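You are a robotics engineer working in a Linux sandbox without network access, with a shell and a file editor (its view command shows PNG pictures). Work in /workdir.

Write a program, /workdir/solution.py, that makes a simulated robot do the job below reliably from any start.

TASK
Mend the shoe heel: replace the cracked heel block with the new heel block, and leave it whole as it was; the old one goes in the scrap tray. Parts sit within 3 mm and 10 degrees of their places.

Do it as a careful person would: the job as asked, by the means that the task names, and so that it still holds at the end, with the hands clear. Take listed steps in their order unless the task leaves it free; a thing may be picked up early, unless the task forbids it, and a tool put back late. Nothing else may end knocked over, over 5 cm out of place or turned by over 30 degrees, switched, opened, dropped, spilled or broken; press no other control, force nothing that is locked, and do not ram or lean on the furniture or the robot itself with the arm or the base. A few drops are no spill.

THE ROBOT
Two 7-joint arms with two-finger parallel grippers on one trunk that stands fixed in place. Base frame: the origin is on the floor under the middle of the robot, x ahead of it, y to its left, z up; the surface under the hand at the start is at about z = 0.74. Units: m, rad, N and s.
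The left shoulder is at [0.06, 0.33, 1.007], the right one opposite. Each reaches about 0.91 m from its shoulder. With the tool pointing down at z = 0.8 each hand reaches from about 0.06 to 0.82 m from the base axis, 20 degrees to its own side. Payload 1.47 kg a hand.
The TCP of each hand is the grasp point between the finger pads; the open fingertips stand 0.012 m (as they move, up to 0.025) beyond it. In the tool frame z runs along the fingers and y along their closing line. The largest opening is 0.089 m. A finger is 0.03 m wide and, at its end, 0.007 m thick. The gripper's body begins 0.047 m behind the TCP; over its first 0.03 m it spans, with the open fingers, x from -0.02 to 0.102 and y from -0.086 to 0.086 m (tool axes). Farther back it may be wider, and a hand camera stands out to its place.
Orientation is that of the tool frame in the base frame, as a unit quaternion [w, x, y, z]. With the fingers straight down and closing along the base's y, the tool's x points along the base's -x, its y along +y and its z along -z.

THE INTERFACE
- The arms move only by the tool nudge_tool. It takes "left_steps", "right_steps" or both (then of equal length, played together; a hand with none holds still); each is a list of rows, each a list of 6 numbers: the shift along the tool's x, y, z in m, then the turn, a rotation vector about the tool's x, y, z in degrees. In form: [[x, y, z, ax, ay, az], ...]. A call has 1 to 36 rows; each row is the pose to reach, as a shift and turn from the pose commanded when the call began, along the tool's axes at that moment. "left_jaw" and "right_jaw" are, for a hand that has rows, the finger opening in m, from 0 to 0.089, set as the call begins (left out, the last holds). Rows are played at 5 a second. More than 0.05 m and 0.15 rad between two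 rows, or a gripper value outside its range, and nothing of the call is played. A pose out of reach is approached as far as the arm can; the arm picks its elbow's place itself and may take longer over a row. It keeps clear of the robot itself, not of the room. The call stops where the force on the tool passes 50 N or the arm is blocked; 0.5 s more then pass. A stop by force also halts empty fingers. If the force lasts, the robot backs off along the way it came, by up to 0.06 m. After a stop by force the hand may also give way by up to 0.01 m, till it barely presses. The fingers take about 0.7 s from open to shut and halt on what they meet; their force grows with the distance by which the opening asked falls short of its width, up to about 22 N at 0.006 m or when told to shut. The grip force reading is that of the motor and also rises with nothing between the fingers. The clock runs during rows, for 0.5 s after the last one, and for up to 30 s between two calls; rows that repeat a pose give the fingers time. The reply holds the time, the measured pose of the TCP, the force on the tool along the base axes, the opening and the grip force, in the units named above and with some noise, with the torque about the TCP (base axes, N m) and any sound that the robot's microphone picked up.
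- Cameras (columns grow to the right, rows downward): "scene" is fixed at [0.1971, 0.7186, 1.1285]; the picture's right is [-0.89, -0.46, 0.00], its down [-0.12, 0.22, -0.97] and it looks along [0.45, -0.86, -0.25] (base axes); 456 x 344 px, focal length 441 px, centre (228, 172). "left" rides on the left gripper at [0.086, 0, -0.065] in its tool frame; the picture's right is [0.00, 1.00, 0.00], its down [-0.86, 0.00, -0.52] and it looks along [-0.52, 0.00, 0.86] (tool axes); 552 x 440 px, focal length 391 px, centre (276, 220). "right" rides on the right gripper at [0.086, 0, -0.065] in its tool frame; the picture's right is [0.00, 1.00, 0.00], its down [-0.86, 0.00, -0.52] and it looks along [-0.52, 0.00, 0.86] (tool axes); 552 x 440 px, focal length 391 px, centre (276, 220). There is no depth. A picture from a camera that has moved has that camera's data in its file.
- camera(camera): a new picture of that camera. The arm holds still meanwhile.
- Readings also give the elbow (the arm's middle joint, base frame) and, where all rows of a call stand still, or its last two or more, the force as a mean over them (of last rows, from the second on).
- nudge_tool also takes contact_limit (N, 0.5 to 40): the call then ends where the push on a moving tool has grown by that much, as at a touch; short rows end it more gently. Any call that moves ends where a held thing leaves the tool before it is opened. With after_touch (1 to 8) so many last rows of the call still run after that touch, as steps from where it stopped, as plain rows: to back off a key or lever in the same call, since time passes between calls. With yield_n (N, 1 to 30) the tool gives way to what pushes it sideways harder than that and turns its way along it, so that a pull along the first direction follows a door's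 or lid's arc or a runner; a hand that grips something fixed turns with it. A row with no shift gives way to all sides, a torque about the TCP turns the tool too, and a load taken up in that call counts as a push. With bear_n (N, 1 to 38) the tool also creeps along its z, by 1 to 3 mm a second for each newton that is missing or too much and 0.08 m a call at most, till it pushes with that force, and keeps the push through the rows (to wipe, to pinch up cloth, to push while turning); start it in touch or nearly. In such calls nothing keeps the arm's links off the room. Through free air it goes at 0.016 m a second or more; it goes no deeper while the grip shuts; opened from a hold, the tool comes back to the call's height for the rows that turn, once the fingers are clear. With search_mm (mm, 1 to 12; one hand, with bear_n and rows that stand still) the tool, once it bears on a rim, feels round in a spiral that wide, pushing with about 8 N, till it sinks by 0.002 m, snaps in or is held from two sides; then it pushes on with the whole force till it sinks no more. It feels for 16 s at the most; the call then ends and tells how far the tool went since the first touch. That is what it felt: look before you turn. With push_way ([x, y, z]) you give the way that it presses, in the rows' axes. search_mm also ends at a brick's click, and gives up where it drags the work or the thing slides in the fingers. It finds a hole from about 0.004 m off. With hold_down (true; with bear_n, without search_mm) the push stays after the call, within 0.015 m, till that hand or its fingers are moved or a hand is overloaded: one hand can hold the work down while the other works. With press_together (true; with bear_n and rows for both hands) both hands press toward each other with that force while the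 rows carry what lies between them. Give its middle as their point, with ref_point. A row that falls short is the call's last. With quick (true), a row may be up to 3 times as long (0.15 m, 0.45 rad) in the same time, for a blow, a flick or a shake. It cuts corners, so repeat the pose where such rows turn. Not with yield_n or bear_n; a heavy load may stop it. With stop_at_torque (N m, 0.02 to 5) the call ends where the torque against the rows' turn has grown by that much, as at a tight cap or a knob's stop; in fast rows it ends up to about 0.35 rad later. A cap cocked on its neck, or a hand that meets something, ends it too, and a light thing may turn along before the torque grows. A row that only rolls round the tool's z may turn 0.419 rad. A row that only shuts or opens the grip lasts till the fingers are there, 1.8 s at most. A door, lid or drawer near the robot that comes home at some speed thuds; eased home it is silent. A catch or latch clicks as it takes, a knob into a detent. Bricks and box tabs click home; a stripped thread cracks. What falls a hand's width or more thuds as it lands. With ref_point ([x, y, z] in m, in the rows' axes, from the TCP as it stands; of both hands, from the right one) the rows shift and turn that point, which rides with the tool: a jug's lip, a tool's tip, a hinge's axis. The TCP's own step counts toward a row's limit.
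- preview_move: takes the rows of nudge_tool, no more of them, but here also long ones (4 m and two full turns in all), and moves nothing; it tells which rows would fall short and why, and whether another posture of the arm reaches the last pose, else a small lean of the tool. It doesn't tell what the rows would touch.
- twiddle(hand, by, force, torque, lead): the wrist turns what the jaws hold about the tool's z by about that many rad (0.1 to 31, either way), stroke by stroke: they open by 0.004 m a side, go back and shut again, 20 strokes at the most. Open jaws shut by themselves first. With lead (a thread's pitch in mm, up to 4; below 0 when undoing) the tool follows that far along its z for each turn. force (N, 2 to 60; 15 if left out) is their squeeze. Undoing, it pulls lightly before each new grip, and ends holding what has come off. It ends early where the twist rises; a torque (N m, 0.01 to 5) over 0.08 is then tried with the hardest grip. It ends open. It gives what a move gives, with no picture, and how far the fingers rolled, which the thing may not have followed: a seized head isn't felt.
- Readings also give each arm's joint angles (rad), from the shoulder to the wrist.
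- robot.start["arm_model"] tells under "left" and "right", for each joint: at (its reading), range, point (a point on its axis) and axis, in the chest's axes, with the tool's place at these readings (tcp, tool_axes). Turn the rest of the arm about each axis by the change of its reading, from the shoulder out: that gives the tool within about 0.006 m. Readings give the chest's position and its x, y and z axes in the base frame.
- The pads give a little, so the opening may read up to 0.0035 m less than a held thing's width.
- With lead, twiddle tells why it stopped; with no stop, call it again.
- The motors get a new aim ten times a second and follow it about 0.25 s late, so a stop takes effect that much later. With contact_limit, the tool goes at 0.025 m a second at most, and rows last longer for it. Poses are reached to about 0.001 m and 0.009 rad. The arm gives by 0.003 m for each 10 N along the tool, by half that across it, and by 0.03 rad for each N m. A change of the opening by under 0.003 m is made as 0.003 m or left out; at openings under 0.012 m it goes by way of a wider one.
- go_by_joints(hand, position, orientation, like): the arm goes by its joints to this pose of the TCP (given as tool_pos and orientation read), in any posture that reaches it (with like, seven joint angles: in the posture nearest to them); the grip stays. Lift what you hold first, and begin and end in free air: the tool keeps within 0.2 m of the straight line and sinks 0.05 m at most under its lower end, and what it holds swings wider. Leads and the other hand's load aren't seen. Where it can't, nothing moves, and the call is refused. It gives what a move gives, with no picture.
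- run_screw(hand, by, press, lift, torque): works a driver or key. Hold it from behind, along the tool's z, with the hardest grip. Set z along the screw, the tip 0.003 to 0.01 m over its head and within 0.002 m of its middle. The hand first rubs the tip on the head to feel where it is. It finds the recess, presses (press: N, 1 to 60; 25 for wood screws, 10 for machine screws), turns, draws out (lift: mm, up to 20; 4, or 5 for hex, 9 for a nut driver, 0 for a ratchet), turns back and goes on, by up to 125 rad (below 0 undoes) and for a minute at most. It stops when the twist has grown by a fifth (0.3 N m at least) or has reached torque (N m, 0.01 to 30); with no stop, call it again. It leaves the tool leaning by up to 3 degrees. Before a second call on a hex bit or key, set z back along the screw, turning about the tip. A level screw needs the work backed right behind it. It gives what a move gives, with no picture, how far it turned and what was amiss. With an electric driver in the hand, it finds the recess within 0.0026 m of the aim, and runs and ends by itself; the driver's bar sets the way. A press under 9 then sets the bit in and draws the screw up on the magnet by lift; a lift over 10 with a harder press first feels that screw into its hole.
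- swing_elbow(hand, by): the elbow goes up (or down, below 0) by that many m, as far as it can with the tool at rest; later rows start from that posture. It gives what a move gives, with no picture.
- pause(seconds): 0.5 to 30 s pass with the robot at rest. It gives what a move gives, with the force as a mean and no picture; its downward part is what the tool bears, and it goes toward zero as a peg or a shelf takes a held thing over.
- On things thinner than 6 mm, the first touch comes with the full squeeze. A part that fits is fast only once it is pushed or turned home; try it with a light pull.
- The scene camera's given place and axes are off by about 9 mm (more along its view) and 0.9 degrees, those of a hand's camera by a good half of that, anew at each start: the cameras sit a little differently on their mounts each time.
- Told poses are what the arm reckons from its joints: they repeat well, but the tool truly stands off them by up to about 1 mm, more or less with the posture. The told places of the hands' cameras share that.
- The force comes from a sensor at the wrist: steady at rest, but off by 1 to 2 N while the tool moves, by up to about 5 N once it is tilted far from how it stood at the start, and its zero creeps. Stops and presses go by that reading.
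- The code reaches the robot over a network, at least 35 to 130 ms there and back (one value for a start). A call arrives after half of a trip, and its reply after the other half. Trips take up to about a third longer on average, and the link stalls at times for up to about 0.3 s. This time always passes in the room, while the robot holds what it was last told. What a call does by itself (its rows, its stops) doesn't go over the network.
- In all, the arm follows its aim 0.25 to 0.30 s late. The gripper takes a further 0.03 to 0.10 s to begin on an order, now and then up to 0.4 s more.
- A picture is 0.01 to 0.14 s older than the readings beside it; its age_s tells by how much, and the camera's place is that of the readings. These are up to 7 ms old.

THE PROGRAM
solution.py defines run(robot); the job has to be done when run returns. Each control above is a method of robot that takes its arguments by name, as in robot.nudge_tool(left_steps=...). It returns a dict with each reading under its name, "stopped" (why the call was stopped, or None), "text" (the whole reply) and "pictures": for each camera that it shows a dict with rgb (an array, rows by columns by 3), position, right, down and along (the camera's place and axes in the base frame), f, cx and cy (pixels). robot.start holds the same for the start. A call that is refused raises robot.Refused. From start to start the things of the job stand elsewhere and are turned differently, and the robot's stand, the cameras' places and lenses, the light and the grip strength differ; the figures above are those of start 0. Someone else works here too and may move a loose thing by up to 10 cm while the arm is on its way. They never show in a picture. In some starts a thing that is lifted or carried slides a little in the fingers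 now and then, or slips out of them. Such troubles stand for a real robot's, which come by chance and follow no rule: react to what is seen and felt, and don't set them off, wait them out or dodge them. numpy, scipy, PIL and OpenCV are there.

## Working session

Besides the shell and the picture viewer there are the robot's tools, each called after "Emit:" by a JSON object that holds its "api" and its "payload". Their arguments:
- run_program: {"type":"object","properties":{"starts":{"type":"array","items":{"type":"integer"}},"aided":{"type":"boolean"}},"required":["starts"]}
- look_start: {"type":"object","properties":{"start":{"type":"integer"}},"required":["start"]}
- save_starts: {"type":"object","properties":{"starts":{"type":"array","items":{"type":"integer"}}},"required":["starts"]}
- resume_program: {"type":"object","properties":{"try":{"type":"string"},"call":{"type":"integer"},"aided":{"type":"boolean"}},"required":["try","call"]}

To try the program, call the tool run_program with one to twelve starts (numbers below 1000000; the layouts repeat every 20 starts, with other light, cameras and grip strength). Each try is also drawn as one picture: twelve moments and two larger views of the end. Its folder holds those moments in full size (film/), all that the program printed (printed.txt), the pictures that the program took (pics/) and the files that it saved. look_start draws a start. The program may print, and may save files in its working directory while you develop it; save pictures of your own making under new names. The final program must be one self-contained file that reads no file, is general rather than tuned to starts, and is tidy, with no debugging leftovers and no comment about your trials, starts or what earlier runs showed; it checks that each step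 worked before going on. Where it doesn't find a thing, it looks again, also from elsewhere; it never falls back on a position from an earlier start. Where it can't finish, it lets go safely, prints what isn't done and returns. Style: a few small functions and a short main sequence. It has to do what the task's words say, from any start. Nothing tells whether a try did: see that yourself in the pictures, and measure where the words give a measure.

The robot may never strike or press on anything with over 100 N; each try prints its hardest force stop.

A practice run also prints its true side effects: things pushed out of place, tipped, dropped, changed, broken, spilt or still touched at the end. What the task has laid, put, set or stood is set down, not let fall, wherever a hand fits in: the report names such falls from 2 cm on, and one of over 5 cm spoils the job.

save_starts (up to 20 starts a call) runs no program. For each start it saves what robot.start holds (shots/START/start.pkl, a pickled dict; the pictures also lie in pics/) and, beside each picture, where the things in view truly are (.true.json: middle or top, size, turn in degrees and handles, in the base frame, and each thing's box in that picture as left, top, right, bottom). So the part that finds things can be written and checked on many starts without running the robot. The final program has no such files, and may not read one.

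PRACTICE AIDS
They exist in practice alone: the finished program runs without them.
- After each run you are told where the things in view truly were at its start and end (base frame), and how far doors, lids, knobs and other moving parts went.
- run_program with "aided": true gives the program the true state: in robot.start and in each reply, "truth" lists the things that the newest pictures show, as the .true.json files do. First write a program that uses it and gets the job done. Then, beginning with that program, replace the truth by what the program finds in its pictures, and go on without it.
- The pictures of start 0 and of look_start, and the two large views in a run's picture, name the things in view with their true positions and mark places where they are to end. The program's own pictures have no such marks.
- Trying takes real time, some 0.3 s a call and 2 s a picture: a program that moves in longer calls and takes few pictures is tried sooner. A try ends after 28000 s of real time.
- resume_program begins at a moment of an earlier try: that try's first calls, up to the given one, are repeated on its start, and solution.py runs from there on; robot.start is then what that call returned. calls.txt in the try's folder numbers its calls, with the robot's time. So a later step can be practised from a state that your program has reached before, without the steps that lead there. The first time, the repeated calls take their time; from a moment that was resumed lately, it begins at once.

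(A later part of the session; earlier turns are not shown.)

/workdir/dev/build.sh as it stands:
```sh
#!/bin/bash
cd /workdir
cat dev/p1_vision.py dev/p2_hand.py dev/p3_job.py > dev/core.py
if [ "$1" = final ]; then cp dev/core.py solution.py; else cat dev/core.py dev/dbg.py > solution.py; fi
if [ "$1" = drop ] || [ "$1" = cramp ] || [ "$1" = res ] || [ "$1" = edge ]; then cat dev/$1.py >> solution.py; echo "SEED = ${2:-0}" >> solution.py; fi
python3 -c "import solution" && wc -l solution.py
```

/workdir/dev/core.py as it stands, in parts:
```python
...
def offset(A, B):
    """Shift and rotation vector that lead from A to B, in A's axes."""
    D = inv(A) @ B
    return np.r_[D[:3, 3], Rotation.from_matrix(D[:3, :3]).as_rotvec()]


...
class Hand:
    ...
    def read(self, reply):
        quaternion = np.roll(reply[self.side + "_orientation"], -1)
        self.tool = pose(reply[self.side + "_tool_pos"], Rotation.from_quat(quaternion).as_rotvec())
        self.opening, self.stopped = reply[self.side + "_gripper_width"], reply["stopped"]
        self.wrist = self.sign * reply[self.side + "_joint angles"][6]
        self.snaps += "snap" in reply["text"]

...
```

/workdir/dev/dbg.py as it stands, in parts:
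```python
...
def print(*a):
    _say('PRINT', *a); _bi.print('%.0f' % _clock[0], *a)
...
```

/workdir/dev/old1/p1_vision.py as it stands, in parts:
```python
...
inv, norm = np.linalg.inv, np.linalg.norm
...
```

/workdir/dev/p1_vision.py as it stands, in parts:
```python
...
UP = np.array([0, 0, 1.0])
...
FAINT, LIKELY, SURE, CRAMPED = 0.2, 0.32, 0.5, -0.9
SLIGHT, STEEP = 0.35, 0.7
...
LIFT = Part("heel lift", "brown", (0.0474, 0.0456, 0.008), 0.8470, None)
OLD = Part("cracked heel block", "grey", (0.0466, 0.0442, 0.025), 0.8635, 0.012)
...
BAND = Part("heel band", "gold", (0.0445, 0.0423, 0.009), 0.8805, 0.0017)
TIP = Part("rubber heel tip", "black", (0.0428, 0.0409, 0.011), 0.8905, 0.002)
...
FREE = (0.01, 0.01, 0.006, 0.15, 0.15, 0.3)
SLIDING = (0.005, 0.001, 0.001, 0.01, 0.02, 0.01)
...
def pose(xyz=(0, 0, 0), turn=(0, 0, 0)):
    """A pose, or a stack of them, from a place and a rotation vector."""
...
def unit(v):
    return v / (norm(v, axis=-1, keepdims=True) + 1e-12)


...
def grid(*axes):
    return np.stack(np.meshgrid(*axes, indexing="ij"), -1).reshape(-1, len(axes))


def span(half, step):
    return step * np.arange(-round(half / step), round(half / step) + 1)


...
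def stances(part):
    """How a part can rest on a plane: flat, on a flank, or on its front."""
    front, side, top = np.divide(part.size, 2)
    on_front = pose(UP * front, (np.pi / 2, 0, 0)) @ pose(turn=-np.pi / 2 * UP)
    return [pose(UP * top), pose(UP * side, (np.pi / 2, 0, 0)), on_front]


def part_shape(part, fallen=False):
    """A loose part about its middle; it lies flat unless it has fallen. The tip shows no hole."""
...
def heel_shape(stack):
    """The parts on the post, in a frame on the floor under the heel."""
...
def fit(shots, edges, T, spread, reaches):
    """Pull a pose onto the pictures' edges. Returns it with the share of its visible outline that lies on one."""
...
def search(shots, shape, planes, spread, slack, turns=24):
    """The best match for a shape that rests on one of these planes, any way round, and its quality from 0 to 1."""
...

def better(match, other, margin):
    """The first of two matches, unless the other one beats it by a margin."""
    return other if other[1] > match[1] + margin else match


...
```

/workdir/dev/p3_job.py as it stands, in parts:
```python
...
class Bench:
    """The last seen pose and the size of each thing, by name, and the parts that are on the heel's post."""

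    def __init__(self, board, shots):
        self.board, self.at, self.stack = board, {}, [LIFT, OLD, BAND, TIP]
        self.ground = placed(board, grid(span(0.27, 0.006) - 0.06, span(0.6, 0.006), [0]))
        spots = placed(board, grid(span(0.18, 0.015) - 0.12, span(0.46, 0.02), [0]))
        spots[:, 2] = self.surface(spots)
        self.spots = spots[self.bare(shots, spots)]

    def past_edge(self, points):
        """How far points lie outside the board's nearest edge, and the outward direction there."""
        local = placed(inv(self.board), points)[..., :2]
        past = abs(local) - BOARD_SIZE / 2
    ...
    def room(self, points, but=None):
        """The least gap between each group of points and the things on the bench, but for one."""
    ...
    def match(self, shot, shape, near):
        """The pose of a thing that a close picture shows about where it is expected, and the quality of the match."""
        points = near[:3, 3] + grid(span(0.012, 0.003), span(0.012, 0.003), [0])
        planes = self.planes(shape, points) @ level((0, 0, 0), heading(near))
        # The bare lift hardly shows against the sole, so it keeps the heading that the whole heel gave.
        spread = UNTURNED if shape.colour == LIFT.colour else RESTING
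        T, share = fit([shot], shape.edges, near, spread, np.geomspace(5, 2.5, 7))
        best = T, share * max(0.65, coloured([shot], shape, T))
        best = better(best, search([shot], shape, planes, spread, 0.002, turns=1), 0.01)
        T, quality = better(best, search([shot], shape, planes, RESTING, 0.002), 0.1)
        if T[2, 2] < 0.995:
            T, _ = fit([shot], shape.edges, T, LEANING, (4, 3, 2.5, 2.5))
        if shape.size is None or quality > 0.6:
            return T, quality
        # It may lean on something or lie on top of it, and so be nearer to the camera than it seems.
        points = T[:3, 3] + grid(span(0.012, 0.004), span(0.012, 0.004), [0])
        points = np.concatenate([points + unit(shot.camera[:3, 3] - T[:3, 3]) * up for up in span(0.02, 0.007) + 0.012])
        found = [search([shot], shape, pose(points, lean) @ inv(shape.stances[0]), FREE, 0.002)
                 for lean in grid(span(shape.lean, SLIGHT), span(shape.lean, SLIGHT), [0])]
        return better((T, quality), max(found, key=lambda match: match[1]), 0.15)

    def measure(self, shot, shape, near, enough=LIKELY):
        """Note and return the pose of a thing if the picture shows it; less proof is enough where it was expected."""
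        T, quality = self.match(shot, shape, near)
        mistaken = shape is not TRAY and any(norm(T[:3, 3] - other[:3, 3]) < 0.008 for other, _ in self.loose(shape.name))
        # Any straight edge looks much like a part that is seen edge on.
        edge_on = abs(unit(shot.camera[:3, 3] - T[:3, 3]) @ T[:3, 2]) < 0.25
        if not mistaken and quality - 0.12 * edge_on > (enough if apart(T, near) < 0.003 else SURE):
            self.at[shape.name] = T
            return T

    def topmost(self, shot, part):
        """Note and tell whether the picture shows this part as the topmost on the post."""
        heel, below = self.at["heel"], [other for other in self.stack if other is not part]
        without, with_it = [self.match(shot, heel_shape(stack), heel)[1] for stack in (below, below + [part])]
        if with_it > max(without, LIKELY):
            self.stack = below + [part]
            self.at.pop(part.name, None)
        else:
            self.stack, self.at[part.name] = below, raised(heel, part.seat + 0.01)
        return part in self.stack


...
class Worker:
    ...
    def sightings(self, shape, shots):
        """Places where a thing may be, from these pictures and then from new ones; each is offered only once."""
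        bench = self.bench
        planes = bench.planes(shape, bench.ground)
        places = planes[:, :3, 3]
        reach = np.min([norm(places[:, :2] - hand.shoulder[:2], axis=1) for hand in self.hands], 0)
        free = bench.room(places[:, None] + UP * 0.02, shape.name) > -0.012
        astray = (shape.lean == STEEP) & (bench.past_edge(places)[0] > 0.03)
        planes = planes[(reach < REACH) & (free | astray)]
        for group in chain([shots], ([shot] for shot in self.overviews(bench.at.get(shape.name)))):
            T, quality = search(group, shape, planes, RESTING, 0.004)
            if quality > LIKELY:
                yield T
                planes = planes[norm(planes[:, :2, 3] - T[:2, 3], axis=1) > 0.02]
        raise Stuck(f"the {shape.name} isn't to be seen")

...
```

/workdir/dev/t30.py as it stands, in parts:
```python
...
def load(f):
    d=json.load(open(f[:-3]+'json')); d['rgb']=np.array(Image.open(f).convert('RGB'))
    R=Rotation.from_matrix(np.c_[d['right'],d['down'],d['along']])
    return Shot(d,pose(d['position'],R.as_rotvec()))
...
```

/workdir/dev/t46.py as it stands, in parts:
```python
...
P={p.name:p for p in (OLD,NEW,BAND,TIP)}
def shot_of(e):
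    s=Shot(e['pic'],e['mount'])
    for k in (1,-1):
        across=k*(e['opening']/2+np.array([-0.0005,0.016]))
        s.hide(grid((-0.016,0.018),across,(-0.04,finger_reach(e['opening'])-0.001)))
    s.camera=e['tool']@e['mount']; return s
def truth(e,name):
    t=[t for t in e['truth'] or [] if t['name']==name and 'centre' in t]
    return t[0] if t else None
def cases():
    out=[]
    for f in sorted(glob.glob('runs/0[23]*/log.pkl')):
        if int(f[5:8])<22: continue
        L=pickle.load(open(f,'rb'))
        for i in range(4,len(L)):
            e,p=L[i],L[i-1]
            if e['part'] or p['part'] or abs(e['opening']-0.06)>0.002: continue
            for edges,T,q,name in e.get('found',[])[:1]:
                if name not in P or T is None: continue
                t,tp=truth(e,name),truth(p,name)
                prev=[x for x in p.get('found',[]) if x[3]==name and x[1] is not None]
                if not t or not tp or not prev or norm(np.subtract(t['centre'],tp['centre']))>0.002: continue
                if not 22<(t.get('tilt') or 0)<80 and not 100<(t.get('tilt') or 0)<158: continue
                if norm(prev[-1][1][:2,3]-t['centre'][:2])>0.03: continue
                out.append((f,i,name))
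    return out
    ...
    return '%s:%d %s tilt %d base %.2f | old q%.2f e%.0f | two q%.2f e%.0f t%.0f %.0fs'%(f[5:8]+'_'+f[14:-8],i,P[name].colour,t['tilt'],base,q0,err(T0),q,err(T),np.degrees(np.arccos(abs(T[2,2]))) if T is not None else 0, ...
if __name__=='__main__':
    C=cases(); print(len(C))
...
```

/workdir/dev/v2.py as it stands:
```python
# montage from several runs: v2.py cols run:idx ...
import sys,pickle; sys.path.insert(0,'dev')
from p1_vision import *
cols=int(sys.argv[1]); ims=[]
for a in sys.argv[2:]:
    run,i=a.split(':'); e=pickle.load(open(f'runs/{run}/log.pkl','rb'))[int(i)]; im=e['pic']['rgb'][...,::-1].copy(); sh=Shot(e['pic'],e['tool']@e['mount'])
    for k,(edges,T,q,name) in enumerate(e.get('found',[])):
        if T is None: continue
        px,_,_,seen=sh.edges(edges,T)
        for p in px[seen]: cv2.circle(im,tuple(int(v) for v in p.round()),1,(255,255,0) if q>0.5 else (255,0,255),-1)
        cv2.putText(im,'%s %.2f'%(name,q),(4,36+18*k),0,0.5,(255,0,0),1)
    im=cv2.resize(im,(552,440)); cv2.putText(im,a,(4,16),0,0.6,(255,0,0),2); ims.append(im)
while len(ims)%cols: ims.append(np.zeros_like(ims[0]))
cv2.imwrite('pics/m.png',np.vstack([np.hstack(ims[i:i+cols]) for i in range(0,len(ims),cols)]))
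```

```bash
cd /workdir && python3 - <<'EOF'
p='dev/p3_job.py'; s=open(p).read()
def rep(a,b):
    global s
    assert s.count(a)==1,(a,s.count(a))
    s=s.replace(a,b)
rep('''    """The last seen pose and the size of each thing, by name, and the parts that are on the heel's post."""

    def __init__(self, board, shots):
        self.board, self.at, self.stack = board, {}, [LIFT, OLD, BAND, TIP]
''','''    """at: each thing's last seen pose; stack: the parts on the heel's post; latest: the last find and its picture."""

    def __init__(self, board, shots):
        self.board, self.at, self.stack, self.latest = board, {}, [LIFT, OLD, BAND, TIP], (None, None)
''')
rep('''        if shape.size is None or quality > 0.6:
            return T, quality
        # It may lean on something or lie on top of it, and so be nearer to the camera than it seems.
        points = T[:3, 3] + grid(span(0.012, 0.004), span(0.012, 0.004), [0])
        points = np.concatenate([points + unit(shot.camera[:3, 3] - T[:3, 3]) * up for up in span(0.02, 0.007) + 0.012])
        found = [search([shot], shape, pose(points, lean) @ inv(shape.stances[0]), FREE, 0.002)
                 for lean in grid(span(shape.lean, SLIGHT), span(shape.lean, SLIGHT), [0])]
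        return better((T, quality), max(found, key=lambda match: match[1]), 0.15)
''','''        if shape.size is None or quality > 0.6:
            return T, quality
        rough, shots = (near, [self.latest[1], shot]) if self.latest[0] is near else (T, [shot])
        return better((T, quality), search_propped(shots, shape, rough[:3, 3]), 0.15)
''')
rep('''            self.at[shape.name] = T
            return T

    def topmost''','''            self.at[shape.name], self.latest = T, (T, shot)
            return T

    def topmost''')
rep('''        without, with_it = [self.match(shot, heel_shape(stack), heel)[1] for stack in (below, below + [part])]
        if with_it > max(without, LIKELY):
''','''        (_, without), (T, with_it) = [self.match(shot, heel_shape(stack), heel) for stack in (below, below + [part])]
        if with_it > max(without, LIKELY) and norm(T[:3, 3] - heel[:3, 3]) < 0.005:
''')
rep('''        free = bench.room(places[:, None] + UP * 0.02, shape.name) > -0.012
''','''        # A part may lie on the foot of the shoe's stand, but a black one doesn't show there.
        free = bench.room(places[:, None] + UP * 0.02 * (shape.colour != "black"), shape.name) > -0.011
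''')
rep('''            if quality > LIKELY:
                yield T
''','''            if quality > LIKELY:
                bench.latest = T, group[-1]
                yield T
''')
open(p,'w').write(s)
p='dev/p1_vision.py'; s=open(p).read()
rep('''def better(match, other, margin):''','''def search_propped(shots, shape, place):
    """The best match for a thing that leans or lies on something, and so is nearer than the first picture suggests."""
    points, nearer = place + grid(span(0.012, 0.004), span(0.012, 0.004), [0]), unit(shots[0].camera[:3, 3] - place)
    points = np.concatenate([points + nearer * distance for distance in span(0.02, 0.007) + 0.012])
    found = [search(shots, shape, pose(points, lean) @ inv(shape.stances[0]), FREE, 0.002)
             for lean in grid(span(shape.lean, SLIGHT), span(shape.lean, SLIGHT), [0])]
    return max(found, key=lambda match: match[1])


def better(match, other, margin):''')
open(p,'w').write(s)
EOF
dev/build.sh drop 5
```

```text
1212 solution.py
```

```bash
cd /workdir && python3 - <<'EOF'
p='dev/p1_vision.py'; s=open(p).read()
def rep(a,b):
    global s
    assert s.count(a)==1,(a,s.count(a))
    s=s.replace(a,b)
rep('''             for lean in grid(span(shape.lean, SLIGHT), span(shape.lean, SLIGHT), [0])]
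    return max(found, key=lambda match: match[1])
''','''             for lean in grid(span(shape.lean, SLIGHT), span(shape.lean, SLIGHT), [0])]
    T, quality = max(found, key=lambda match: match[1])
    # It may have been moved between the pictures, so the last one alone has to bear the match out.
    return T, quality and min(quality, 1.4 * fit(shots[-1:], shape.edges, T, SLIDING, [2.5])[1])
''')
open(p,'w').write(s)
EOF
dev/build.sh drop 5; cat > dev/t47.py <<'EOF'
import sys; sys.path.insert(0,'dev')
from t46 import *
def moved():
    out=[]
    for f in sorted(glob.glob('runs/0[23]*/log.pkl')):
        if int(f[5:8])<22: continue
        L=pickle.load(open(f,'rb'))
        for i in range(4,len(L)):
            e,p=L[i],L[i-1]
            if e['part'] or p['part'] or abs(e['opening']-0.06)>0.002: continue
            for edges,T,q,name in e.get('found',[])[:1]:
                if name not in P or T is None: continue
                t,tp=truth(e,name),truth(p,name)
                prev=[x for x in p.get('found',[]) if x[3]==name and x[1] is not None]
                if not tp or not prev or norm(prev[-1][1][:2,3]-tp['centre'][:2])>0.005: continue
                d=norm(np.subtract(t['centre'],tp['centre'])) if t else 9
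                if d>0.004: out.append((f,i,name,d))
    return out
def job(c):
    f,i,name=c[:3]; L=pickle.load(open(f,'rb')); e,p=L[i],L[i-1]; t=truth(e,name)
    T0,q0=e['found'][0][1:3]; near=[x for x in p['found'] if x[3]==name and x[1] is not None][-1][1]
    T,q=search_propped([shot_of(p),shot_of(e)],part_shape(P[name],len(c)==3),near[:3,3])
    err=lambda T:1000*norm(T[:3,3]-t['centre']) if T is not None and t else -1
    return '%s:%d %s %s | old q%.2f e%.0f | two q%.2f e%.0f'%(f[5:8]+'_'+f[14:-8],i,P[name].colour,'moved %.0f'%(c[3]*1000) if len(c)>3 else '',q0,err(T0),q,err(T))
if __name__=='__main__':
    C=moved()+[c for c in cases() if '034_start15[67]'[:11] in c[0] and c[2]==TIP.name]
    with Pool(2) as pool:
        for r in pool.imap(job,C): print(r,flush=True)
EOF
OMP_NUM_THREADS=1 python3 dev/t47.py
```

```text
1214 solution.py
022_42:10 black moved 118 | old q0.83 e1 | two q0.23 e118
022_42:19 gold moved 17 | old q0.91 e0 | two q0.13 e18
022_45:27 red moved 93 | old q0.94 e1 | two q0.00 e92
022_61:22 red moved 69 | old q0.00 e69 | two q0.00 e70
023_63:25 red moved 52 | old q0.91 e0 | two q0.09 e52
023_67:23 red moved 93 | old q0.88 e1 | two q0.00 e94
023_68:28 red moved 85 | old q0.90 e0 | two q0.00 e85
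023_68:49 black moved 58 | old q0.75 e1 | two q0.00 e56
023_77:32 gold moved 59 | old q0.94 e1 | two q0.03 e59
028_80:8 black moved 7 | old q0.50 e2 | two q0.11 e5
028_82:34 red moved 100 | old q0.00 e99 | two q0.00 e100
028_84:8 black moved 154 | old q0.93 e2 | two q0.00 e154
028_84:46 black moved 289 | old q0.93 e1 | two q0.00 e289
028_85:12 gold moved 10 | old q0.78 e1 | two q0.10 e10
028_85:13 gold moved 64 | old q0.47 e184 | two q0.00 e64
028_85:15 gold moved 27 | old q0.89 e1 | two q0.15 e27
028_85:44 black moved 200 | old q0.86 e1 | two q0.00 e201
028_86:20 grey moved 56 | old q0.46 e49 | two q0.18 e48
028_88:19 red moved 87 | old q0.88 e1 | two q0.02 e87
028_89:24 red moved 11 | old q0.95 e0 | two q0.61 e1
028_89:25 red moved 163 | old q0.93 e1 | two q0.21 e163
028_89:27 red moved 69 | old q0.92 e1 | two q0.07 e68
029_90:12 gold moved 5 | old q0.80 e2 | two q0.30 e7
029_90:13 gold moved 9 | old q0.82 e2 | two q0.10 e10
029_90:15 gold moved 14 | old q0.85 e1 | two q0.48 e3
029_90:18 gold moved 14 | old q0.83 e2 | two q0.14 e17
029_90:20 gold moved 12 | old q0.81 e1 | two q0.10 e13
029_90:22 gold moved 8 | old q0.81 e1 | two q0.10 e9
029_90:23 gold moved 11 | old q0.83 e2 | two q0.06 e16
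029_90:25 gold moved 252 | old q0.92 e1 | two q0.00 e254
029_92:12 gold moved 80 | old q0.87 e1 | two q0.00 e79
029_94:16 black moved 250 | old q0.92 e1 | two q0.00 e253
029_95:14 gold moved 17 | old q0.83 e1 | two q0.17 e19
029_95:16 gold moved 417 | old q0.88 e1 | two q0.00 e417
029_95:26 grey moved 207 | old q0.91 e1 | two q0.00 e229
029_99:12 black moved 396 | old q0.75 e1 | two q0.00 e397
029_99:33 grey moved 217 | old q0.66 e1 | two q0.00 e221
029_99:56 gold moved 67 | old q0.37 e85 | two q0.00 e68
030_90:16 gold moved 354 | old q0.91 e2 | two q0.00 e353
030_90:26 grey moved 274 | old q0.91 e2 | two q0.00 e274
030_92:12 black moved 213 | old q0.92 e2 | two q0.00 e213
030_92:13 black moved 94 | old q0.00 e94 | two q0.00 e94
030_93:18 black moved 236 | old q0.92 e1 | two q0.00 e239
030_94:20 gold moved 293 | old q0.93 e1 | two q0.00 e295
030_98:14 gold moved 375 | old q0.94 e2 | two q0.00 e377
030_98:25 grey moved 203 | old q0.71 e3 | two q0.00 e196
031_124:19 red moved 100 | old q0.00 e98 | two q0.02 e100
031_124:22 red moved 52 | old q0.95 e1 | two q0.04 e53
031_126:28 gold moved 71 | old q0.18 e75 | two q0.00 e71
031_128:19 red moved 93 | old q0.88 e1 | two q0.00 e94
032_131:37 gold moved 67 | old q0.93 e2 | two q0.03 e66
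032_134:12 gold moved 19 | old q0.53 e100 | two q0.56 e1
033_140:22 red moved 246 | old q0.84 e1 | two q0.00 e246
033_140:28 gold moved 283 | old q0.16 e49 | two q0.00 e285
033_141:17 red moved 261 | old q0.85 e1 | two q0.30 e261
033_143:23 gold moved 94 | old q0.22 e126 | two q0.00 e94
033_143:27 gold moved 230 | old q0.36 e107 | two q0.00 e230
033_143:35 black moved 75 | old q0.20 e65 | two q0.00 e75
033_144:7 black moved 113 | old q0.62 e2 | two q0.00 e114
033_144:24 red moved 217 | old q0.03 e69 | two q0.00 e216
033_144:26 red moved 29 | old q0.92 e2 | two q0.10 e29
033_145:7 black moved 262 | old q0.73 e1 | two q0.00 e262
033_145:17 gold moved 132 | old q0.91 e2 | two q0.12 e133
033_145:39 black moved 77 | old q0.00 e78 | two q0.00 e76
033_146:20 red moved 53 | old q0.89 e0 | two q0.00 e54
033_146:32 black moved 101 | old q0.02 e64 | two q0.00 e100
033_146:34 black moved 99 | old q0.91 e2 | two q0.00 e115
033_148:9 gold moved 56 | old q0.22 e33 | two q0.00 e56
033_148:14 gold moved 282 | old q0.95 e1 | two q0.00 e283
033_148:27 red moved 93 | old q0.89 e1 | two q0.02 e93
033_149:7 black moved 189 | old q0.93 e1 | two q0.00 e190
033_149:27 gold moved 75 | old q0.41 e66 | two q0.00 e75
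034_150:11 gold moved 28 | old q0.95 e2 | two q0.03 e29
034_150:28 gold moved 65 | old q0.55 e28 | two q0.00 e66
034_155:24 gold moved 110 | old q0.58 e33 | two q0.00 e109
034_155:27 gold moved 99 | old q0.45 e36 | two q0.04 e98
034_158:21 red moved 66 | old q0.00 e60 | two q0.00 e65
034_158:35 black moved 98 | old q0.00 e98 | two q0.00 e99
034_158:38 black moved 96 | old q0.90 e1 | two q0.02 e96
034_156:35 black  | old q0.62 e42 | two q0.63 e1
034_156:36 black  | old q0.52 e47 | two q0.35 e37
034_156:39 black  | old q0.42 e25 | two q0.29 e3
034_156:47 black  | old q0.39 e15 | two q0.66 e1
034_156:59 black  | old q0.47 e1 | two q0.61 e1
034_156:71 black  | old q0.44 e1 | two q0.64 e2
034_157:7 black  | old q0.24 e9 | two q0.47 e2
034_157:12 black  | old q0.43 e18 | two q0.45 e0
034_157:24 black  | old q0.41 e9 | two q0.51 e1
034_157:32 black  | old q0.34 e10 | two q0.41 e45
```

Emit:
{"api": "run_program", "payload": {"starts": [153,156,157,160,161,162,163,164,165,166], "aided": true}}

```text
start 153: the program ran to its end; ended at 122 s after 70 calls; force stops 0; side effects: none; picture: runs/035_start153/film.png
truly, at the start (base frame, m): upturned shoe middle [0.546, -0.044, 0.823], turned -78.0 degrees; heel lift middle [0.529, 0.039, 0.847], turned -78.0 degrees; new heel block middle [0.447, -0.265, 0.76], turned 168.0 degrees; heel band middle [0.529, 0.039, 0.88], turned -78.0 degrees; rubber heel tip middle [0.529, 0.039, 0.891], turned -78.0 degrees; cracked heel block middle [0.529, 0.039, 0.863], turned -78.0 degrees; scrap tray top [0.506, 0.257, 0.756], turned -92.0 degrees; scrap tray middle [0.506, 0.257, 0.764], turned -92.0 degrees; heel work board middle [0.52, 0.057, 0.746], turned -92.0 degrees
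truly, at the end (base frame, m): upturned shoe middle [0.546, -0.044, 0.823], turned -78.0 degrees; heel lift middle [0.529, 0.039, 0.847], turned -78.0 degrees; new heel block middle [0.447, -0.265, 0.76], turned 168.0 degrees; heel band middle [0.529, 0.039, 0.88], turned -78.0 degrees; rubber heel tip middle [0.54, 0.051, 0.892], turned -78.0 degrees; cracked heel block middle [0.529, 0.039, 0.863], turned -78.0 degrees; scrap tray top [0.506, 0.257, 0.756], turned -92.0 degrees
DROP rubber heel tip [0.529 0.038 0.94 ]
38 Trying again: the rubber heel tip slipped out of the fingers.
115 Stopped: the heel isn't to be seen. Not done: taking off the tip, taking off the band, scrapping the cracked block, fitting the new block, putting back the band, pressing on the tip.
t=122 calls=70 pics=20 elbows 0.38 0.42

start 156: the program ran to its end; ended at 373 s after 182 calls; force stops 0; side effects: none; picture: runs/035_start156/film.png
truly, at the start (base frame, m): upturned shoe middle [0.692, -0.052, 0.823], turned -50.0 degrees; heel lift middle [0.637, 0.012, 0.847], turned -50.0 degrees; new heel block middle [0.583, -0.23, 0.764], turned 82.0 degrees; heel band middle [0.637, 0.012, 0.88], turned -50.0 degrees; rubber heel tip middle [0.637, 0.012, 0.891], turned -50.0 degrees; cracked heel block middle [0.637, 0.012, 0.863], turned -50.0 degrees; scrap tray top [0.652, 0.243, 0.756], turned -88.0 degrees; scrap tray middle [0.652, 0.243, 0.764], turned -88.0 degrees
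truly, at the end (base frame, m): upturned shoe middle [0.692, -0.052, 0.823], turned -50.0 degrees; heel lift middle [0.637, 0.012, 0.847], turned -50.0 degrees; new heel block middle [0.637, 0.012, 0.863], turned -50.0 degrees; heel band middle [0.637, 0.012, 0.88], turned -50.0 degrees; rubber heel tip middle [0.637, 0.012, 0.891], turned -49.0 degrees; cracked heel block middle [0.653, 0.243, 0.768], turned 3.0 degrees; scrap tray top [0.652, 0.243, 0.756], turned -88.0 degrees
DROP rubber heel tip [0.608 0.068 0.94 ]
44 Trying again: the rubber heel tip slipped out of the fingers.
108 Trying again: the rubber heel tip slipped out of the fingers.
DROP rubber heel tip [0.564 0.277 0.821]
294 Trying again: the rubber heel tip slipped out of the fingers.
366 The heel is mended.
t=373 calls=182 pics=42 elbows 0.40 0.33

start 157: the program ran to its end; ended at 211 s after 84 calls; force stops 0; side effects: none; picture: runs/035_start157/film.png
truly, at the start (base frame, m): upturned shoe middle [0.632, -0.099, 0.823], turned -96.0 degrees; heel lift middle [0.641, -0.015, 0.847], turned -96.0 degrees; new heel block middle [0.517, -0.344, 0.764], turned 90.0 degrees; heel band middle [0.641, -0.015, 0.88], turned -96.0 degrees; rubber heel tip middle [0.641, -0.015, 0.891], turned -96.0 degrees; cracked heel block middle [0.641, -0.015, 0.863], turned -96.0 degrees; scrap tray top [0.494, 0.001, 0.756], turned -95.0 degrees; scrap tray middle [0.494, 0.001, 0.764], turned -95.0 degrees; heel work board middle [0.6, -0.053, 0.746], turned -88.0 degrees
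truly, at the end (base frame, m): upturned shoe middle [0.632, -0.099, 0.823], turned -96.0 degrees; heel lift middle [0.641, -0.015, 0.847], turned -96.0 degrees; new heel block middle [0.517, -0.344, 0.764], turned 90.0 degrees; heel band middle [0.641, -0.015, 0.88], turned -96.0 degrees; rubber heel tip middle [0.689, -0.067, 0.77], turned -116.0 degrees; cracked heel block middle [0.641, -0.015, 0.863], turned -96.0 degrees; scrap tray top [0.494, 0.001, 0.756], turned -95.0 degrees
DROP rubber heel tip [ 0.692 -0.076  0.938]
44 Trying again: the rubber heel tip slipped out of the fingers.
205 Stopped: the rubber heel tip isn't to be seen. Not done: taking off the tip, taking off the band, scrapping the cracked block, fitting the new block, putting back the band, pressing on the tip.
t=211 calls=84 pics=22 elbows 0.38 0.38

start 160: the program ran to its end; ended at 285 s after 159 calls; force stops 0; side effects: none; picture: runs/035_start160/film.png
truly, at the start (base frame, m): upturned shoe middle [0.538, -0.205, 0.823], turned -88.0 degrees; heel lift middle [0.536, -0.121, 0.847], turned -88.0 degrees; new heel block middle [0.594, -0.429, 0.752], turned -160.0 degrees; heel band middle [0.536, -0.121, 0.88], turned -88.0 degrees; rubber heel tip middle [0.536, -0.121, 0.891], turned -88.0 degrees; cracked heel block middle [0.536, -0.121, 0.863], turned -88.0 degrees; scrap tray top [0.49, 0.1, 0.756], turned -85.0 degrees; scrap tray middle [0.49, 0.1, 0.764], turned -85.0 degrees; heel work board middle [0.529, -0.097, 0.746], turned -85.0 degrees
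truly, at the end (base frame, m): upturned shoe middle [0.538, -0.205, 0.823], turned -88.0 degrees; heel lift middle [0.536, -0.121, 0.847], turned -88.0 degrees; new heel block middle [0.536, -0.121, 0.863], turned -89.0 degrees; heel band middle [0.536, -0.122, 0.88], turned -88.0 degrees; rubber heel tip middle [0.536, -0.121, 0.891], turned -88.0 degrees; cracked heel block middle [0.49, 0.1, 0.768], turned 6.0 degrees; scrap tray top [0.49, 0.1, 0.756], turned -85.0 degrees
DROP heel band [ 0.502 -0.032  0.867]
65 Trying again: the heel band slipped out of the fingers.
211 Trying again: the heel band slipped out of the fingers.
279 The heel is mended.
t=285 calls=159 pics=41 elbows 0.36 0.42

start 161: the program ran to its end; ended at 214 s after 113 calls; force stops 0; side effects: heel block old was dropped, not set down; picture: runs/035_start161/film.png
truly, at the start (base frame, m): upturned shoe middle [0.51, -0.022, 0.823], turned -105.0 degrees; heel lift middle [0.532, 0.06, 0.847], turned -105.0 degrees; new heel block middle [0.362, -0.234, 0.761], turned 91.0 degrees; heel band middle [0.532, 0.06, 0.88], turned -105.0 degrees; rubber heel tip middle [0.532, 0.06, 0.891], turned -105.0 degrees; cracked heel block middle [0.532, 0.06, 0.863], turned -105.0 degrees; scrap tray top [0.466, 0.263, 0.756], turned -89.0 degrees; scrap tray middle [0.466, 0.263, 0.764], turned -89.0 degrees; heel work board middle [0.489, 0.064, 0.746], turned -89.0 degrees
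truly, at the end (base frame, m): upturned shoe middle [0.511, -0.022, 0.823], turned -105.0 degrees; heel lift middle [0.532, 0.06, 0.847], turned -105.0 degrees; new heel block middle [0.533, 0.06, 0.863], turned -107.0 degrees; heel band middle [0.533, 0.06, 0.88], turned -106.0 degrees; rubber heel tip middle [0.532, 0.06, 0.891], turned -106.0 degrees; cracked heel block middle [0.47, 0.25, 0.768], turned -15.0 degrees; scrap tray top [0.465, 0.263, 0.756], turned -89.0 degrees; scrap tray middle [0.465, 0.263, 0.764], turned -89.0 degrees
DROP cracked heel block [0.456 0.251 0.934]
87 Trying again: the cracked heel block slipped out of the fingers.
208 The heel is mended.
t=214 calls=113 pics=28 elbows 0.37 0.28

start 162: the program ran to its end; ended at 355 s after 176 calls; force stops 0; side effects: none; picture: runs/035_start162/film.png
truly, at the start (base frame, m): upturned shoe middle [0.623, -0.011, 0.823], turned -75.0 degrees; heel lift middle [0.602, 0.071, 0.847], turned -75.0 degrees; new heel block middle [0.53, -0.311, 0.764], turned -77.0 degrees; heel band middle [0.602, 0.071, 0.88], turned -75.0 degrees; rubber heel tip middle [0.602, 0.071, 0.891], turned -75.0 degrees; cracked heel block middle [0.602, 0.071, 0.863], turned -75.0 degrees; scrap tray top [0.576, 0.177, 0.756], turned -88.0 degrees; heel work board middle [0.603, -0.022, 0.746], turned -88.0 degrees; scrap tray middle [0.576, 0.177, 0.764], turned -88.0 degrees
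truly, at the end (base frame, m): upturned shoe middle [0.624, -0.011, 0.823], turned -75.0 degrees; heel lift middle [0.602, 0.071, 0.847], turned -75.0 degrees; new heel block middle [0.603, 0.07, 0.863], turned -75.0 degrees; heel band middle [0.603, 0.07, 0.88], turned -75.0 degrees; rubber heel tip middle [0.602, 0.071, 0.891], turned -76.0 degrees; cracked heel block middle [0.574, 0.177, 0.768], turned 2.0 degrees; scrap tray top [0.576, 0.177, 0.756], turned -88.0 degrees
DROP cracked heel block [0.552 0.178 0.933]
96 Trying again: the cracked heel block slipped out of the fingers.
DROP cracked heel block [ 0.419 -0.114  0.82 ]
194 Trying again: the cracked heel block slipped out of the fingers.
349 The heel is mended.
t=355 calls=176 pics=40 elbows 0.36 0.39

start 163: the program ran to its end; ended at 295 s after 160 calls; force stops 0; side effects: none; picture: runs/035_start163/film.png
truly, at the start (base frame, m): upturned shoe middle [0.63, 0.02, 0.823], turned -89.0 degrees; heel lift middle [0.63, 0.104, 0.847], turned -89.0 degrees; new heel block middle [0.63, -0.324, 0.752], turned -52.0 degrees; heel band middle [0.63, 0.104, 0.88], turned -89.0 degrees; rubber heel tip middle [0.63, 0.104, 0.891], turned -89.0 degrees; cracked heel block middle [0.63, 0.104, 0.863], turned -89.0 degrees; scrap tray top [0.61, 0.214, 0.756], turned -91.0 degrees; scrap tray middle [0.61, 0.214, 0.764], turned -91.0 degrees; heel work board middle [0.627, 0.014, 0.746], turned -91.0 degrees
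truly, at the end (base frame, m): upturned shoe middle [0.63, 0.02, 0.823], turned -89.0 degrees; heel lift middle [0.63, 0.104, 0.847], turned -89.0 degrees; new heel block middle [0.63, 0.104, 0.863], turned -90.0 degrees; heel band middle [0.63, 0.104, 0.88], turned -89.0 degrees; rubber heel tip middle [0.63, 0.104, 0.891], turned -89.0 degrees; cracked heel block middle [0.61, 0.214, 0.768], turned -1.0 degrees; scrap tray top [0.61, 0.214, 0.756], turned -91.0 degrees
DROP rubber heel tip [0.71 0.22 0.85]
41 Trying again: the rubber heel tip slipped out of the fingers.
DROP heel band [0.65 0.3  0.82]
88 Trying again: the heel band slipped out of the fingers.
289 The heel is mended.
t=295 calls=160 pics=38 elbows 0.48 0.37

start 164: the program ran to its end; ended at 340 s after 173 calls; force stops 0; side effects: none; picture: runs/035_start164/film.png
truly, at the start (base frame, m): upturned shoe middle [0.685, 0.125, 0.823], turned -56.0 degrees; heel lift middle [0.638, 0.195, 0.847], turned -56.0 degrees; new heel block middle [0.681, -0.232, 0.752], turned 95.0 degrees; heel band middle [0.638, 0.195, 0.88], turned -56.0 degrees; rubber heel tip middle [0.638, 0.195, 0.891], turned -56.0 degrees; cracked heel block middle [0.638, 0.195, 0.863], turned -56.0 degrees; scrap tray top [0.673, 0.357, 0.756], turned -92.0 degrees; scrap tray middle [0.673, 0.357, 0.764], turned -92.0 degrees
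truly, at the end (base frame, m): upturned shoe middle [0.685, 0.125, 0.823], turned -56.0 degrees; heel lift middle [0.638, 0.195, 0.847], turned -55.0 degrees; new heel block middle [0.638, 0.195, 0.863], turned -55.0 degrees; heel band middle [0.639, 0.195, 0.88], turned -56.0 degrees; rubber heel tip middle [0.638, 0.195, 0.891], turned -56.0 degrees; cracked heel block middle [0.674, 0.358, 0.768], turned -3.0 degrees; scrap tray top [0.674, 0.357, 0.756], turned -92.0 degrees
DROP heel band [0.584 0.011 0.82 ]
208 Trying again: the heel band slipped out of the fingers.
258 Trying again: the rubber heel tip has moved.
DROP rubber heel tip [0.576 0.325 0.87 ]
285 Trying again: the rubber heel tip slipped out of the fingers.
334 The heel is mended.
t=340 calls=173 pics=42 elbows 0.53 0.32

start 165: the program ran to its end; ended at 524 s after 257 calls; force stops 0; side effects: none; picture: runs/035_start165/film.png
truly, at the start (base frame, m): upturned shoe middle [0.498, 0.045, 0.823], turned -115.0 degrees; heel lift middle [0.533, 0.122, 0.847], turned -115.0 degrees; new heel block middle [0.411, -0.258, 0.761], turned -83.0 degrees; heel band middle [0.533, 0.121, 0.88], turned -115.0 degrees; rubber heel tip middle [0.533, 0.121, 0.891], turned -115.0 degrees; cracked heel block middle [0.533, 0.122, 0.863], turned -115.0 degrees; scrap tray top [0.457, 0.264, 0.756], turned -89.0 degrees; scrap tray middle [0.457, 0.264, 0.764], turned -89.0 degrees; heel work board middle [0.482, 0.065, 0.746], turned -89.0 degrees; heel leaflet middle [0.745, 0.227, 0.873], turned -86.0 degrees
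truly, at the end (base frame, m): upturned shoe middle [0.498, 0.045, 0.823], turned -115.0 degrees; heel lift middle [0.534, 0.121, 0.847], turned -115.0 degrees; new heel block middle [0.534, 0.122, 0.863], turned -115.0 degrees; heel band middle [0.534, 0.121, 0.88], turned -114.0 degrees; rubber heel tip middle [0.534, 0.121, 0.891], turned -114.0 degrees; cracked heel block middle [0.457, 0.264, 0.768], turned 2.0 degrees; scrap tray top [0.457, 0.264, 0.756], turned -89.0 degrees; scrap tray middle [0.457, 0.264, 0.764], turned -89.0 degrees
26 Trying again: the rubber heel tip has moved.
37 Trying again: the rubber heel tip has moved.
48 Trying again: the rubber heel tip has moved.
74 Trying again: the rubber heel tip found no rest where it was to go.
83 Trying again: the rubber heel tip found no rest where it was to go.
92 Trying again: the rubber heel tip found no rest where it was to go.
DROP rubber heel tip [0.414 0.45  0.823]
99 Trying again: the rubber heel tip slipped out of the fingers.
150 Trying again: the rubber heel tip found no rest where it was to go.
159 Trying again: the rubber heel tip found no rest where it was to go.
DROP rubber heel tip [0.469 0.504 0.826]
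166 Trying again: the rubber heel tip slipped out of the fingers.
185 Trying again: the rubber heel tip has moved.
442 Trying again: the rubber heel tip didn't slide onto the post.
517 The heel is mended.
t=524 calls=257 pics=60 elbows 0.42 0.33

start 166: the program ran to its end; ended at 256 s after 129 calls; force stops 0; side effects: heel block on the floor; picture: runs/035_start166/film.png
truly, at the start (base frame, m): upturned shoe middle [0.64, 0.03, 0.823], turned -85.0 degrees; heel lift middle [0.633, 0.114, 0.847], turned -85.0 degrees; new heel block middle [0.611, -0.28, 0.759], turned 48.0 degrees; heel band middle [0.633, 0.114, 0.88], turned -85.0 degrees; rubber heel tip middle [0.633, 0.114, 0.891], turned -85.0 degrees; cracked heel block middle [0.633, 0.114, 0.863], turned -85.0 degrees; scrap tray top [0.653, 0.251, 0.756], turned -88.0 degrees
truly, at the end (base frame, m): upturned shoe middle [0.64, 0.03, 0.823], turned -85.0 degrees; heel lift middle [0.633, 0.114, 0.847], turned -85.0 degrees; new heel block middle [0.069, -0.38, 0.012], turned -153.0 degrees; rubber heel tip middle [0.623, 0.411, 0.745], turned -85.0 degrees; cracked heel block middle [0.656, 0.251, 0.768], turned 2.0 degrees; scrap tray top [0.653, 0.251, 0.756], turned -88.0 degrees
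DROP new heel block [ 0.497 -0.155  0.82 ]
126 Trying again: the new heel block slipped out of the fingers.
DROP new heel block [ 0.46  -0.017  0.819]
156 Trying again: the new heel block slipped out of the fingers.
242 Stopped: the new heel block isn't to be seen. Not done: fitting the new block, putting back the band, pressing on the tip.
t=256 calls=129 pics=32 elbows 0.38 0.42
```

```bash
cd /workdir && cut -c1-185 runs/035_start165/log.txt | sed -n 8,75p | grep -v 'feel\|>> straddle' | sed 's/ E \[[^]]*\]//'
```

```text
  10.6 c8       l 3 {'left_jaw': 0.089} [0.3001, 0.4199, 1.1302] F [-0.3, 0.1, 0.1] w 0.0888 j7 -88  
  12.5 c9      J l [0.33, 0.1995, 1.1501] [0.464, -0.552, -0.007, 2.018, -0.009, 1.676, -2.335] [ 0.45 -0.6   0.    2.1   0.    1.7  -2.34]  
  12.5 c9   LOOK #1 left (0.3300 0.1995 1.1501) y-160.1 t0.3
  13.9 c11      l 3 {'left_jaw': 0.089} [0.33, 0.2, 1.15] F [-0.2, 0.0, -0.1] w 0.0888 j7 -134  
  15.4 c12     J l [0.3502, -0.0012, 1.1499] [1.073, -0.091, -0.202, 1.613, -0.024, 1.62, -2.276] [ 0.85 -0.6   0.    2.1   0.    1.7  -2.29]  
  15.4 c12  LOOK #2 left (0.3502 -0.0012 1.1499) y179.7 t0.3
  15.4 c13    search heel black [0, 1, 2] 17595 24  q 0.66 (0.5302 0.1205 -0.0004) y-114.3 t0.0 ERR -2.7 -1.6 -0.4 yaw 0.7 (true tilt 0) 0.4s
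  15.4 c13    search scrap tray green [0, 1, 2] 18924 24  q 0.52 (0.4551 0.2634 0.7644) y90.8 t0.0  0.4s
  15.4 c13    search new heel block red [0, 1, 2] 19071 24  q 0.59 (0.4133 -0.2596 0.7600) y-82.2 t21.0 ERR 2.3 -1.6 -1.0 yaw 0.8 (true tilt 22) 0.4s
  15.4 c13  >> pick rubber heel tip
  21.3 c14      l 13 {'left_jaw': 0.06} [0.5279, 0.1203, 0.9692] F [-0.3, -0.2, 0.3] w 0.06 j7 -93  
  21.3 c14  LOOK #3 left (0.5279 0.1203 0.9692) y-113.9 t0.6
  21.3 c15    match heel black 3 q 0.46 moved 1.8 (0.5314 0.1213 -0.0005) y-113.4 t0.0 ERR -1.4 -0.9 -0.5 yaw 1.6 (true tilt 0) 0.1s
  22.7 c16      l 3 {'left_jaw': 0.06} [0.5298, 0.1199, 0.9695] F [0.2, -0.3, 0.2] w 0.06 j7 -92  
  25.9 c17      l 13 {'contact_limit': 4} [0.5307, 0.1197, 0.91] F [-0.2, -0.3, 0.3] w 0.06 j7 -93  
  25.9 c17  << left -0.3 mm
  25.9 c17  LOOK #4 left (0.5307 0.1197 0.9100) y-113.1 t0.2
  25.9 c18    match heel black 4 q 0.37 moved 5.3 (0.5271 0.1232 0.0004) y-114.5 t0.0 ERR -5.8 1.2 0.4 yaw 0.5 (true tilt 0) 0.1s
  25.9 c18  PRINT Trying again: the rubber heel tip has moved.
  25.9 c18  >> recover rubber heel tip
  27.8 c19      l 4 {'left_jaw': 0.067} [0.5308, 0.1196, 0.9102] F [-0.1, -0.1, 0.2] w 0.0668 j7 -93  
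  29.4 c20      l 5  [0.5302, 0.1193, 0.9606] F [-0.5, 0.0, -0.1] w 0.0668 j7 -92  
  29.4 c20  >> on_heel rubber heel tip
  30.6 c21      l 3 {'left_jaw': 0.06} [0.5316, 0.1216, 0.9697] F [-0.1, -0.1, -0.1] w 0.06 j7 -92  
  30.6 c21  LOOK #5 left (0.5316 0.1216 0.9697) y-113.3 t0.1
  30.6 c22    match heel gold 5 q 0.15 moved 20.9 (0.5495 0.1318 0.0001) y-114.2 t0.0 ERR 16.7 9.9 0.1 yaw 0.8 (true tilt 0) 0.1s
  30.6 c22    match heel black 5 q 0.45 moved 0.8 (0.5319 0.1219 -0.0005) y-113.7 t0.0 ERR -1.0 -0.3 -0.5 yaw 1.3 (true tilt 0) 0.1s
  30.6 c22  >> pick rubber heel tip
  32.1 c23      l 3 {'left_jaw': 0.06} [0.531, 0.1191, 0.9706] F [-0.1, 0.3, -0.1] w 0.06 j7 -92  
  32.1 c23  LOOK #6 left (0.5310 0.1191 0.9706) y-113.3 t0.1
  32.1 c24    match heel black 6 q 0.45 moved 0.3 (0.5317 0.1214 -0.0005) y-113.5 t0.0 ERR -1.2 -0.8 -0.5 yaw 1.5 (true tilt 0) 0.1s
  33.6 c25      l 3 {'left_jaw': 0.06} [0.531, 0.1192, 0.9706] F [-0.1, -0.1, 0.3] w 0.06 j7 -92  
  37.0 c26      l 14 {'contact_limit': 4} [0.5307, 0.1192, 0.9093] F [-0.2, -0.1, -0.1] w 0.06 j7 -93  
  37.0 c26  << left -0.9 mm
  37.0 c26  LOOK #7 left (0.5307 0.1192 0.9093) y-113.7 t0.1
  37.0 c27    match heel black 7 q 0.32 moved 5.3 (0.5275 0.1233 -0.0002) y-115.1 t0.0 ERR -5.5 1.3 -0.2 yaw -0.1 (true tilt 0) 0.1s
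  37.0 c27  PRINT Trying again: the rubber heel tip has moved.
  37.0 c27  >> recover rubber heel tip
  38.9 c28      l 4 {'left_jaw': 0.067} [0.5307, 0.1192, 0.9094] F [-0.3, 0.0, 0.1] w 0.0668 j7 -93  
  40.5 c29      l 5  [0.5309, 0.1193, 0.9603] F [-0.2, 0.2, 0.2] w 0.0668 j7 -92  
  40.5 c29  >> on_heel rubber heel tip
  41.7 c30      l 3 {'left_jaw': 0.06} [0.5315, 0.1217, 0.9704] F [-0.2, 0.0, 0.0] w 0.06 j7 -93  
  41.7 c30  LOOK #8 left (0.5315 0.1217 0.9704) y-113.7 t0.2
  41.7 c31    match heel gold 8 q 0.15 moved 20.6 (0.5495 0.1317 0.0001) y-113.7 t0.0 ERR 16.8 9.7 0.1 yaw 1.3 (true tilt 0) 0.1s
  41.7 c31    match heel black 8 q 0.46 moved 0.6 (0.5319 0.1219 -0.0005) y-113.8 t0.0 ERR -0.9 -0.3 -0.5 yaw 1.2 (true tilt 0) 0.1s
  41.7 c31  >> pick rubber heel tip
  43.2 c32      l 3 {'left_jaw': 0.06} [0.5313, 0.1194, 0.9702] F [-0.1, 0.2, 0.0] w 0.06 j7 -92  
  43.2 c32  LOOK #9 left (0.5313 0.1194 0.9702) y-113.7 t0.2
  43.2 c33    match heel black 9 q 0.44 moved 0.3 (0.5319 0.1216 -0.0005) y-113.3 t0.0 ERR -1.0 -0.7 -0.5 yaw 1.7 (true tilt 0) 0.1s
  44.6 c34      l 3 {'left_jaw': 0.06} [0.5313, 0.1195, 0.9702] F [-0.5, 0.1, 0.1] w 0.06 j7 -92  
  48.1 c35      l 14 {'contact_limit': 4} [0.531, 0.1196, 0.9102] F [-0.1, 0.0, 0.4] w 0.06 j7 -93  
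  48.1 c35  << left 0.0 mm
  48.1 c35  LOOK #10 left (0.5310 0.1196 0.9102) y-113.3 t0.3
  48.1 c36    match heel black 10 q 0.35 moved 5.4 (0.5276 0.1236 -0.0001) y-114.7 t0.0 ERR -5.5 1.6 -0.1 yaw 0.3 (true tilt 0) 0.1s
  48.1 c36  PRINT Trying again: the rubber heel tip has moved.
  48.1 c36  >> recover rubber heel tip
  49.9 c37      l 4 {'left_jaw': 0.067} [0.5309, 0.1197, 0.9101] F [0.1, -0.1, -0.2] w 0.0668 j7 -93  
  51.5 c38      l 5  [0.5317, 0.1194, 0.9603] F [-0.1, 0.0, 0.0] w 0.0668 j7 -92  
  51.5 c38  >> on_heel rubber heel tip
  52.7 c39      l 3 {'left_jaw': 0.06} [0.5314, 0.1215, 0.9696] F [-0.4, 0.0, 0.1] w 0.06 j7 -92  
  52.7 c39  LOOK #11 left (0.5314 0.1215 0.9696) y-113.3 t0.2
  52.7 c40    match heel gold 11 q 0.14 moved 20.3 (0.5494 0.1317 0.0001) y-113.7 t0.0 ERR 16.7 9.7 0.1 yaw 1.3 (true tilt 0) 0.1s
```

```bash
cd /workdir && grep 'match\|PRINT\|>> ' runs/035_start153/log.txt | cut -c1-170 | sed -n 8,16p; echo; grep 'match\|PRINT\|>> ' runs/035_start161/log.txt | grep -v feel | awk '$1>80 && $1<125' | cut -c1-170
```

```text
  37.9 c23  PRINT Trying again: the rubber heel tip slipped out of the fingers.
  37.9 c23  >> recover rubber heel tip
  41.1 c25  >> on_heel rubber heel tip
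  43.1 c27    match heel gold 5 q 0.26 moved 0.7 (0.5284 0.0403 0.0000) y-77.7 t0.1 ERR -0.3 0.5 0.0 yaw 0.3 (true tilt 0) 0.1s
  43.1 c27    match heel black 5 q 0.35 moved 0.7 (0.5291 0.0402 0.0002) y-78.1 t0.1 ERR 0.5 0.5 0.2 yaw -0.1 (true tilt 0) 0.1s
  43.1 c27  >> pick rubber heel tip
  44.6 c29    match heel black 6 q 0.41 moved 13.3 (0.5418 0.0421 -0.0001) y-77.7 t0.0 ERR 12.9 3.0 -0.1 yaw 0.3 (true tilt 0) 0.1s
  46.1 c31    match heel black 7 q 0.41 moved 14.0 (0.5308 0.0397 -0.0001) y-78.1 t0.0 ERR 1.8 0.6 -0.1 yaw -0.1 (true tilt 0) 0.1s
  58.2 c37    match heel black 10 q 0.09 moved 7.6 (0.5360 0.0973 0.0000) y21.1 t0.0 ERR 6.9 58.3 0.0 yaw 99.1 (true tilt 0) 0.0s

  86.7 c49  PRINT Trying again: the cracked heel block slipped out of the fingers.
  86.7 c49  >> recover cracked heel block
  89.8 c51  >> pick cracked heel block
  91.7 c53    match cracked heel block grey 11 q 0.93 moved 31.5 (0.4697 0.2501 0.7692) y-15.0 t0.5 ERR -0.3 0.1 1.2 yaw -0.0 (true tilt 0) 9.7s
 104.5 c55    match cracked heel block grey 12 q 0.78 moved 0.2 (0.4697 0.2499 0.7691) y-15.0 t0.5 ERR -0.3 -0.1 1.1 yaw 0.0 (true tilt 0) 0.5s
 104.5 c55  >> pick new heel block
 110.7 c57    match new heel block red 13 q 0.62 moved 35.6 (0.3618 -0.2340 0.7600) y92.2 t22.9 ERR -0.2 -0.0 -1.0 yaw 1.2 (true tilt 25) 0.1s
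 115.4 c59    match new heel block red 14 q 0.87 moved 1.2 (0.3620 -0.2338 0.7605) y91.7 t23.7 ERR 0.0 0.2 -0.5 yaw 0.7 (true tilt 25) 0.1s
 116.8 c60  >> straddle new heel block (0.3544 -0.2318 0.7777) y-88.3 t23.7
 120.0 c62    match new heel block red 15 q 0.85 moved 1.1 (0.3620 -0.2343 0.7612) y91.5 t24.5 ERR 0.0 -0.3 0.2 yaw 0.5 (true tilt 25) 0.2s
 124.1 c64  >> mount
```

```bash
cd /workdir && cat > dev/t48.py <<'EOF'
import sys; sys.path.insert(0,'dev')
from t46 import *
L=pickle.load(open('runs/%s/log.pkl'%sys.argv[1],'rb'))
for i,e in enumerate(L[:6]):
    p=e['pic']; given=inv(e['tool'])@pose(p['position'],Rotation.from_matrix(np.c_[p['right'],p['down'],p['along']]).as_rotvec())
    o=offset(given,e['mount']); print(i,e['side'],p['f'],p['rgb'].mean().round(),(o[:3]*1000).round(1),np.degrees(o[3:]).round(2))
EOF
python3 dev/t48.py 035_start165; python3 dev/v2.py 3 035_start165:1 035_start165:2 035_start165:3 035_start165:4 035_start165:13 035_start165:14
```

```text
0 right 390.6 138.0 [-0.6 -3.4 -4.6] [ 0.18 -0.06  0.69]
1 left 390.6 148.0 [ -2.4  -2.  -20. ] [-0.12 -0.01 -0.08]
2 left 390.6 151.0 [-0.6  0.4 -0.1] [-0.04 -0.08  0.03]
3 left 390.6 134.0 [ 0.5 -0.   0.1] [ 0.1   0.01 -0.03]
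4 left 390.6 129.0 [0.8 0.1 0.3] [ 0.07 -0.07 -0.13]
5 left 390.6 125.0 [0.6 0.5 0.1] [0.11 0.   0.02]
```

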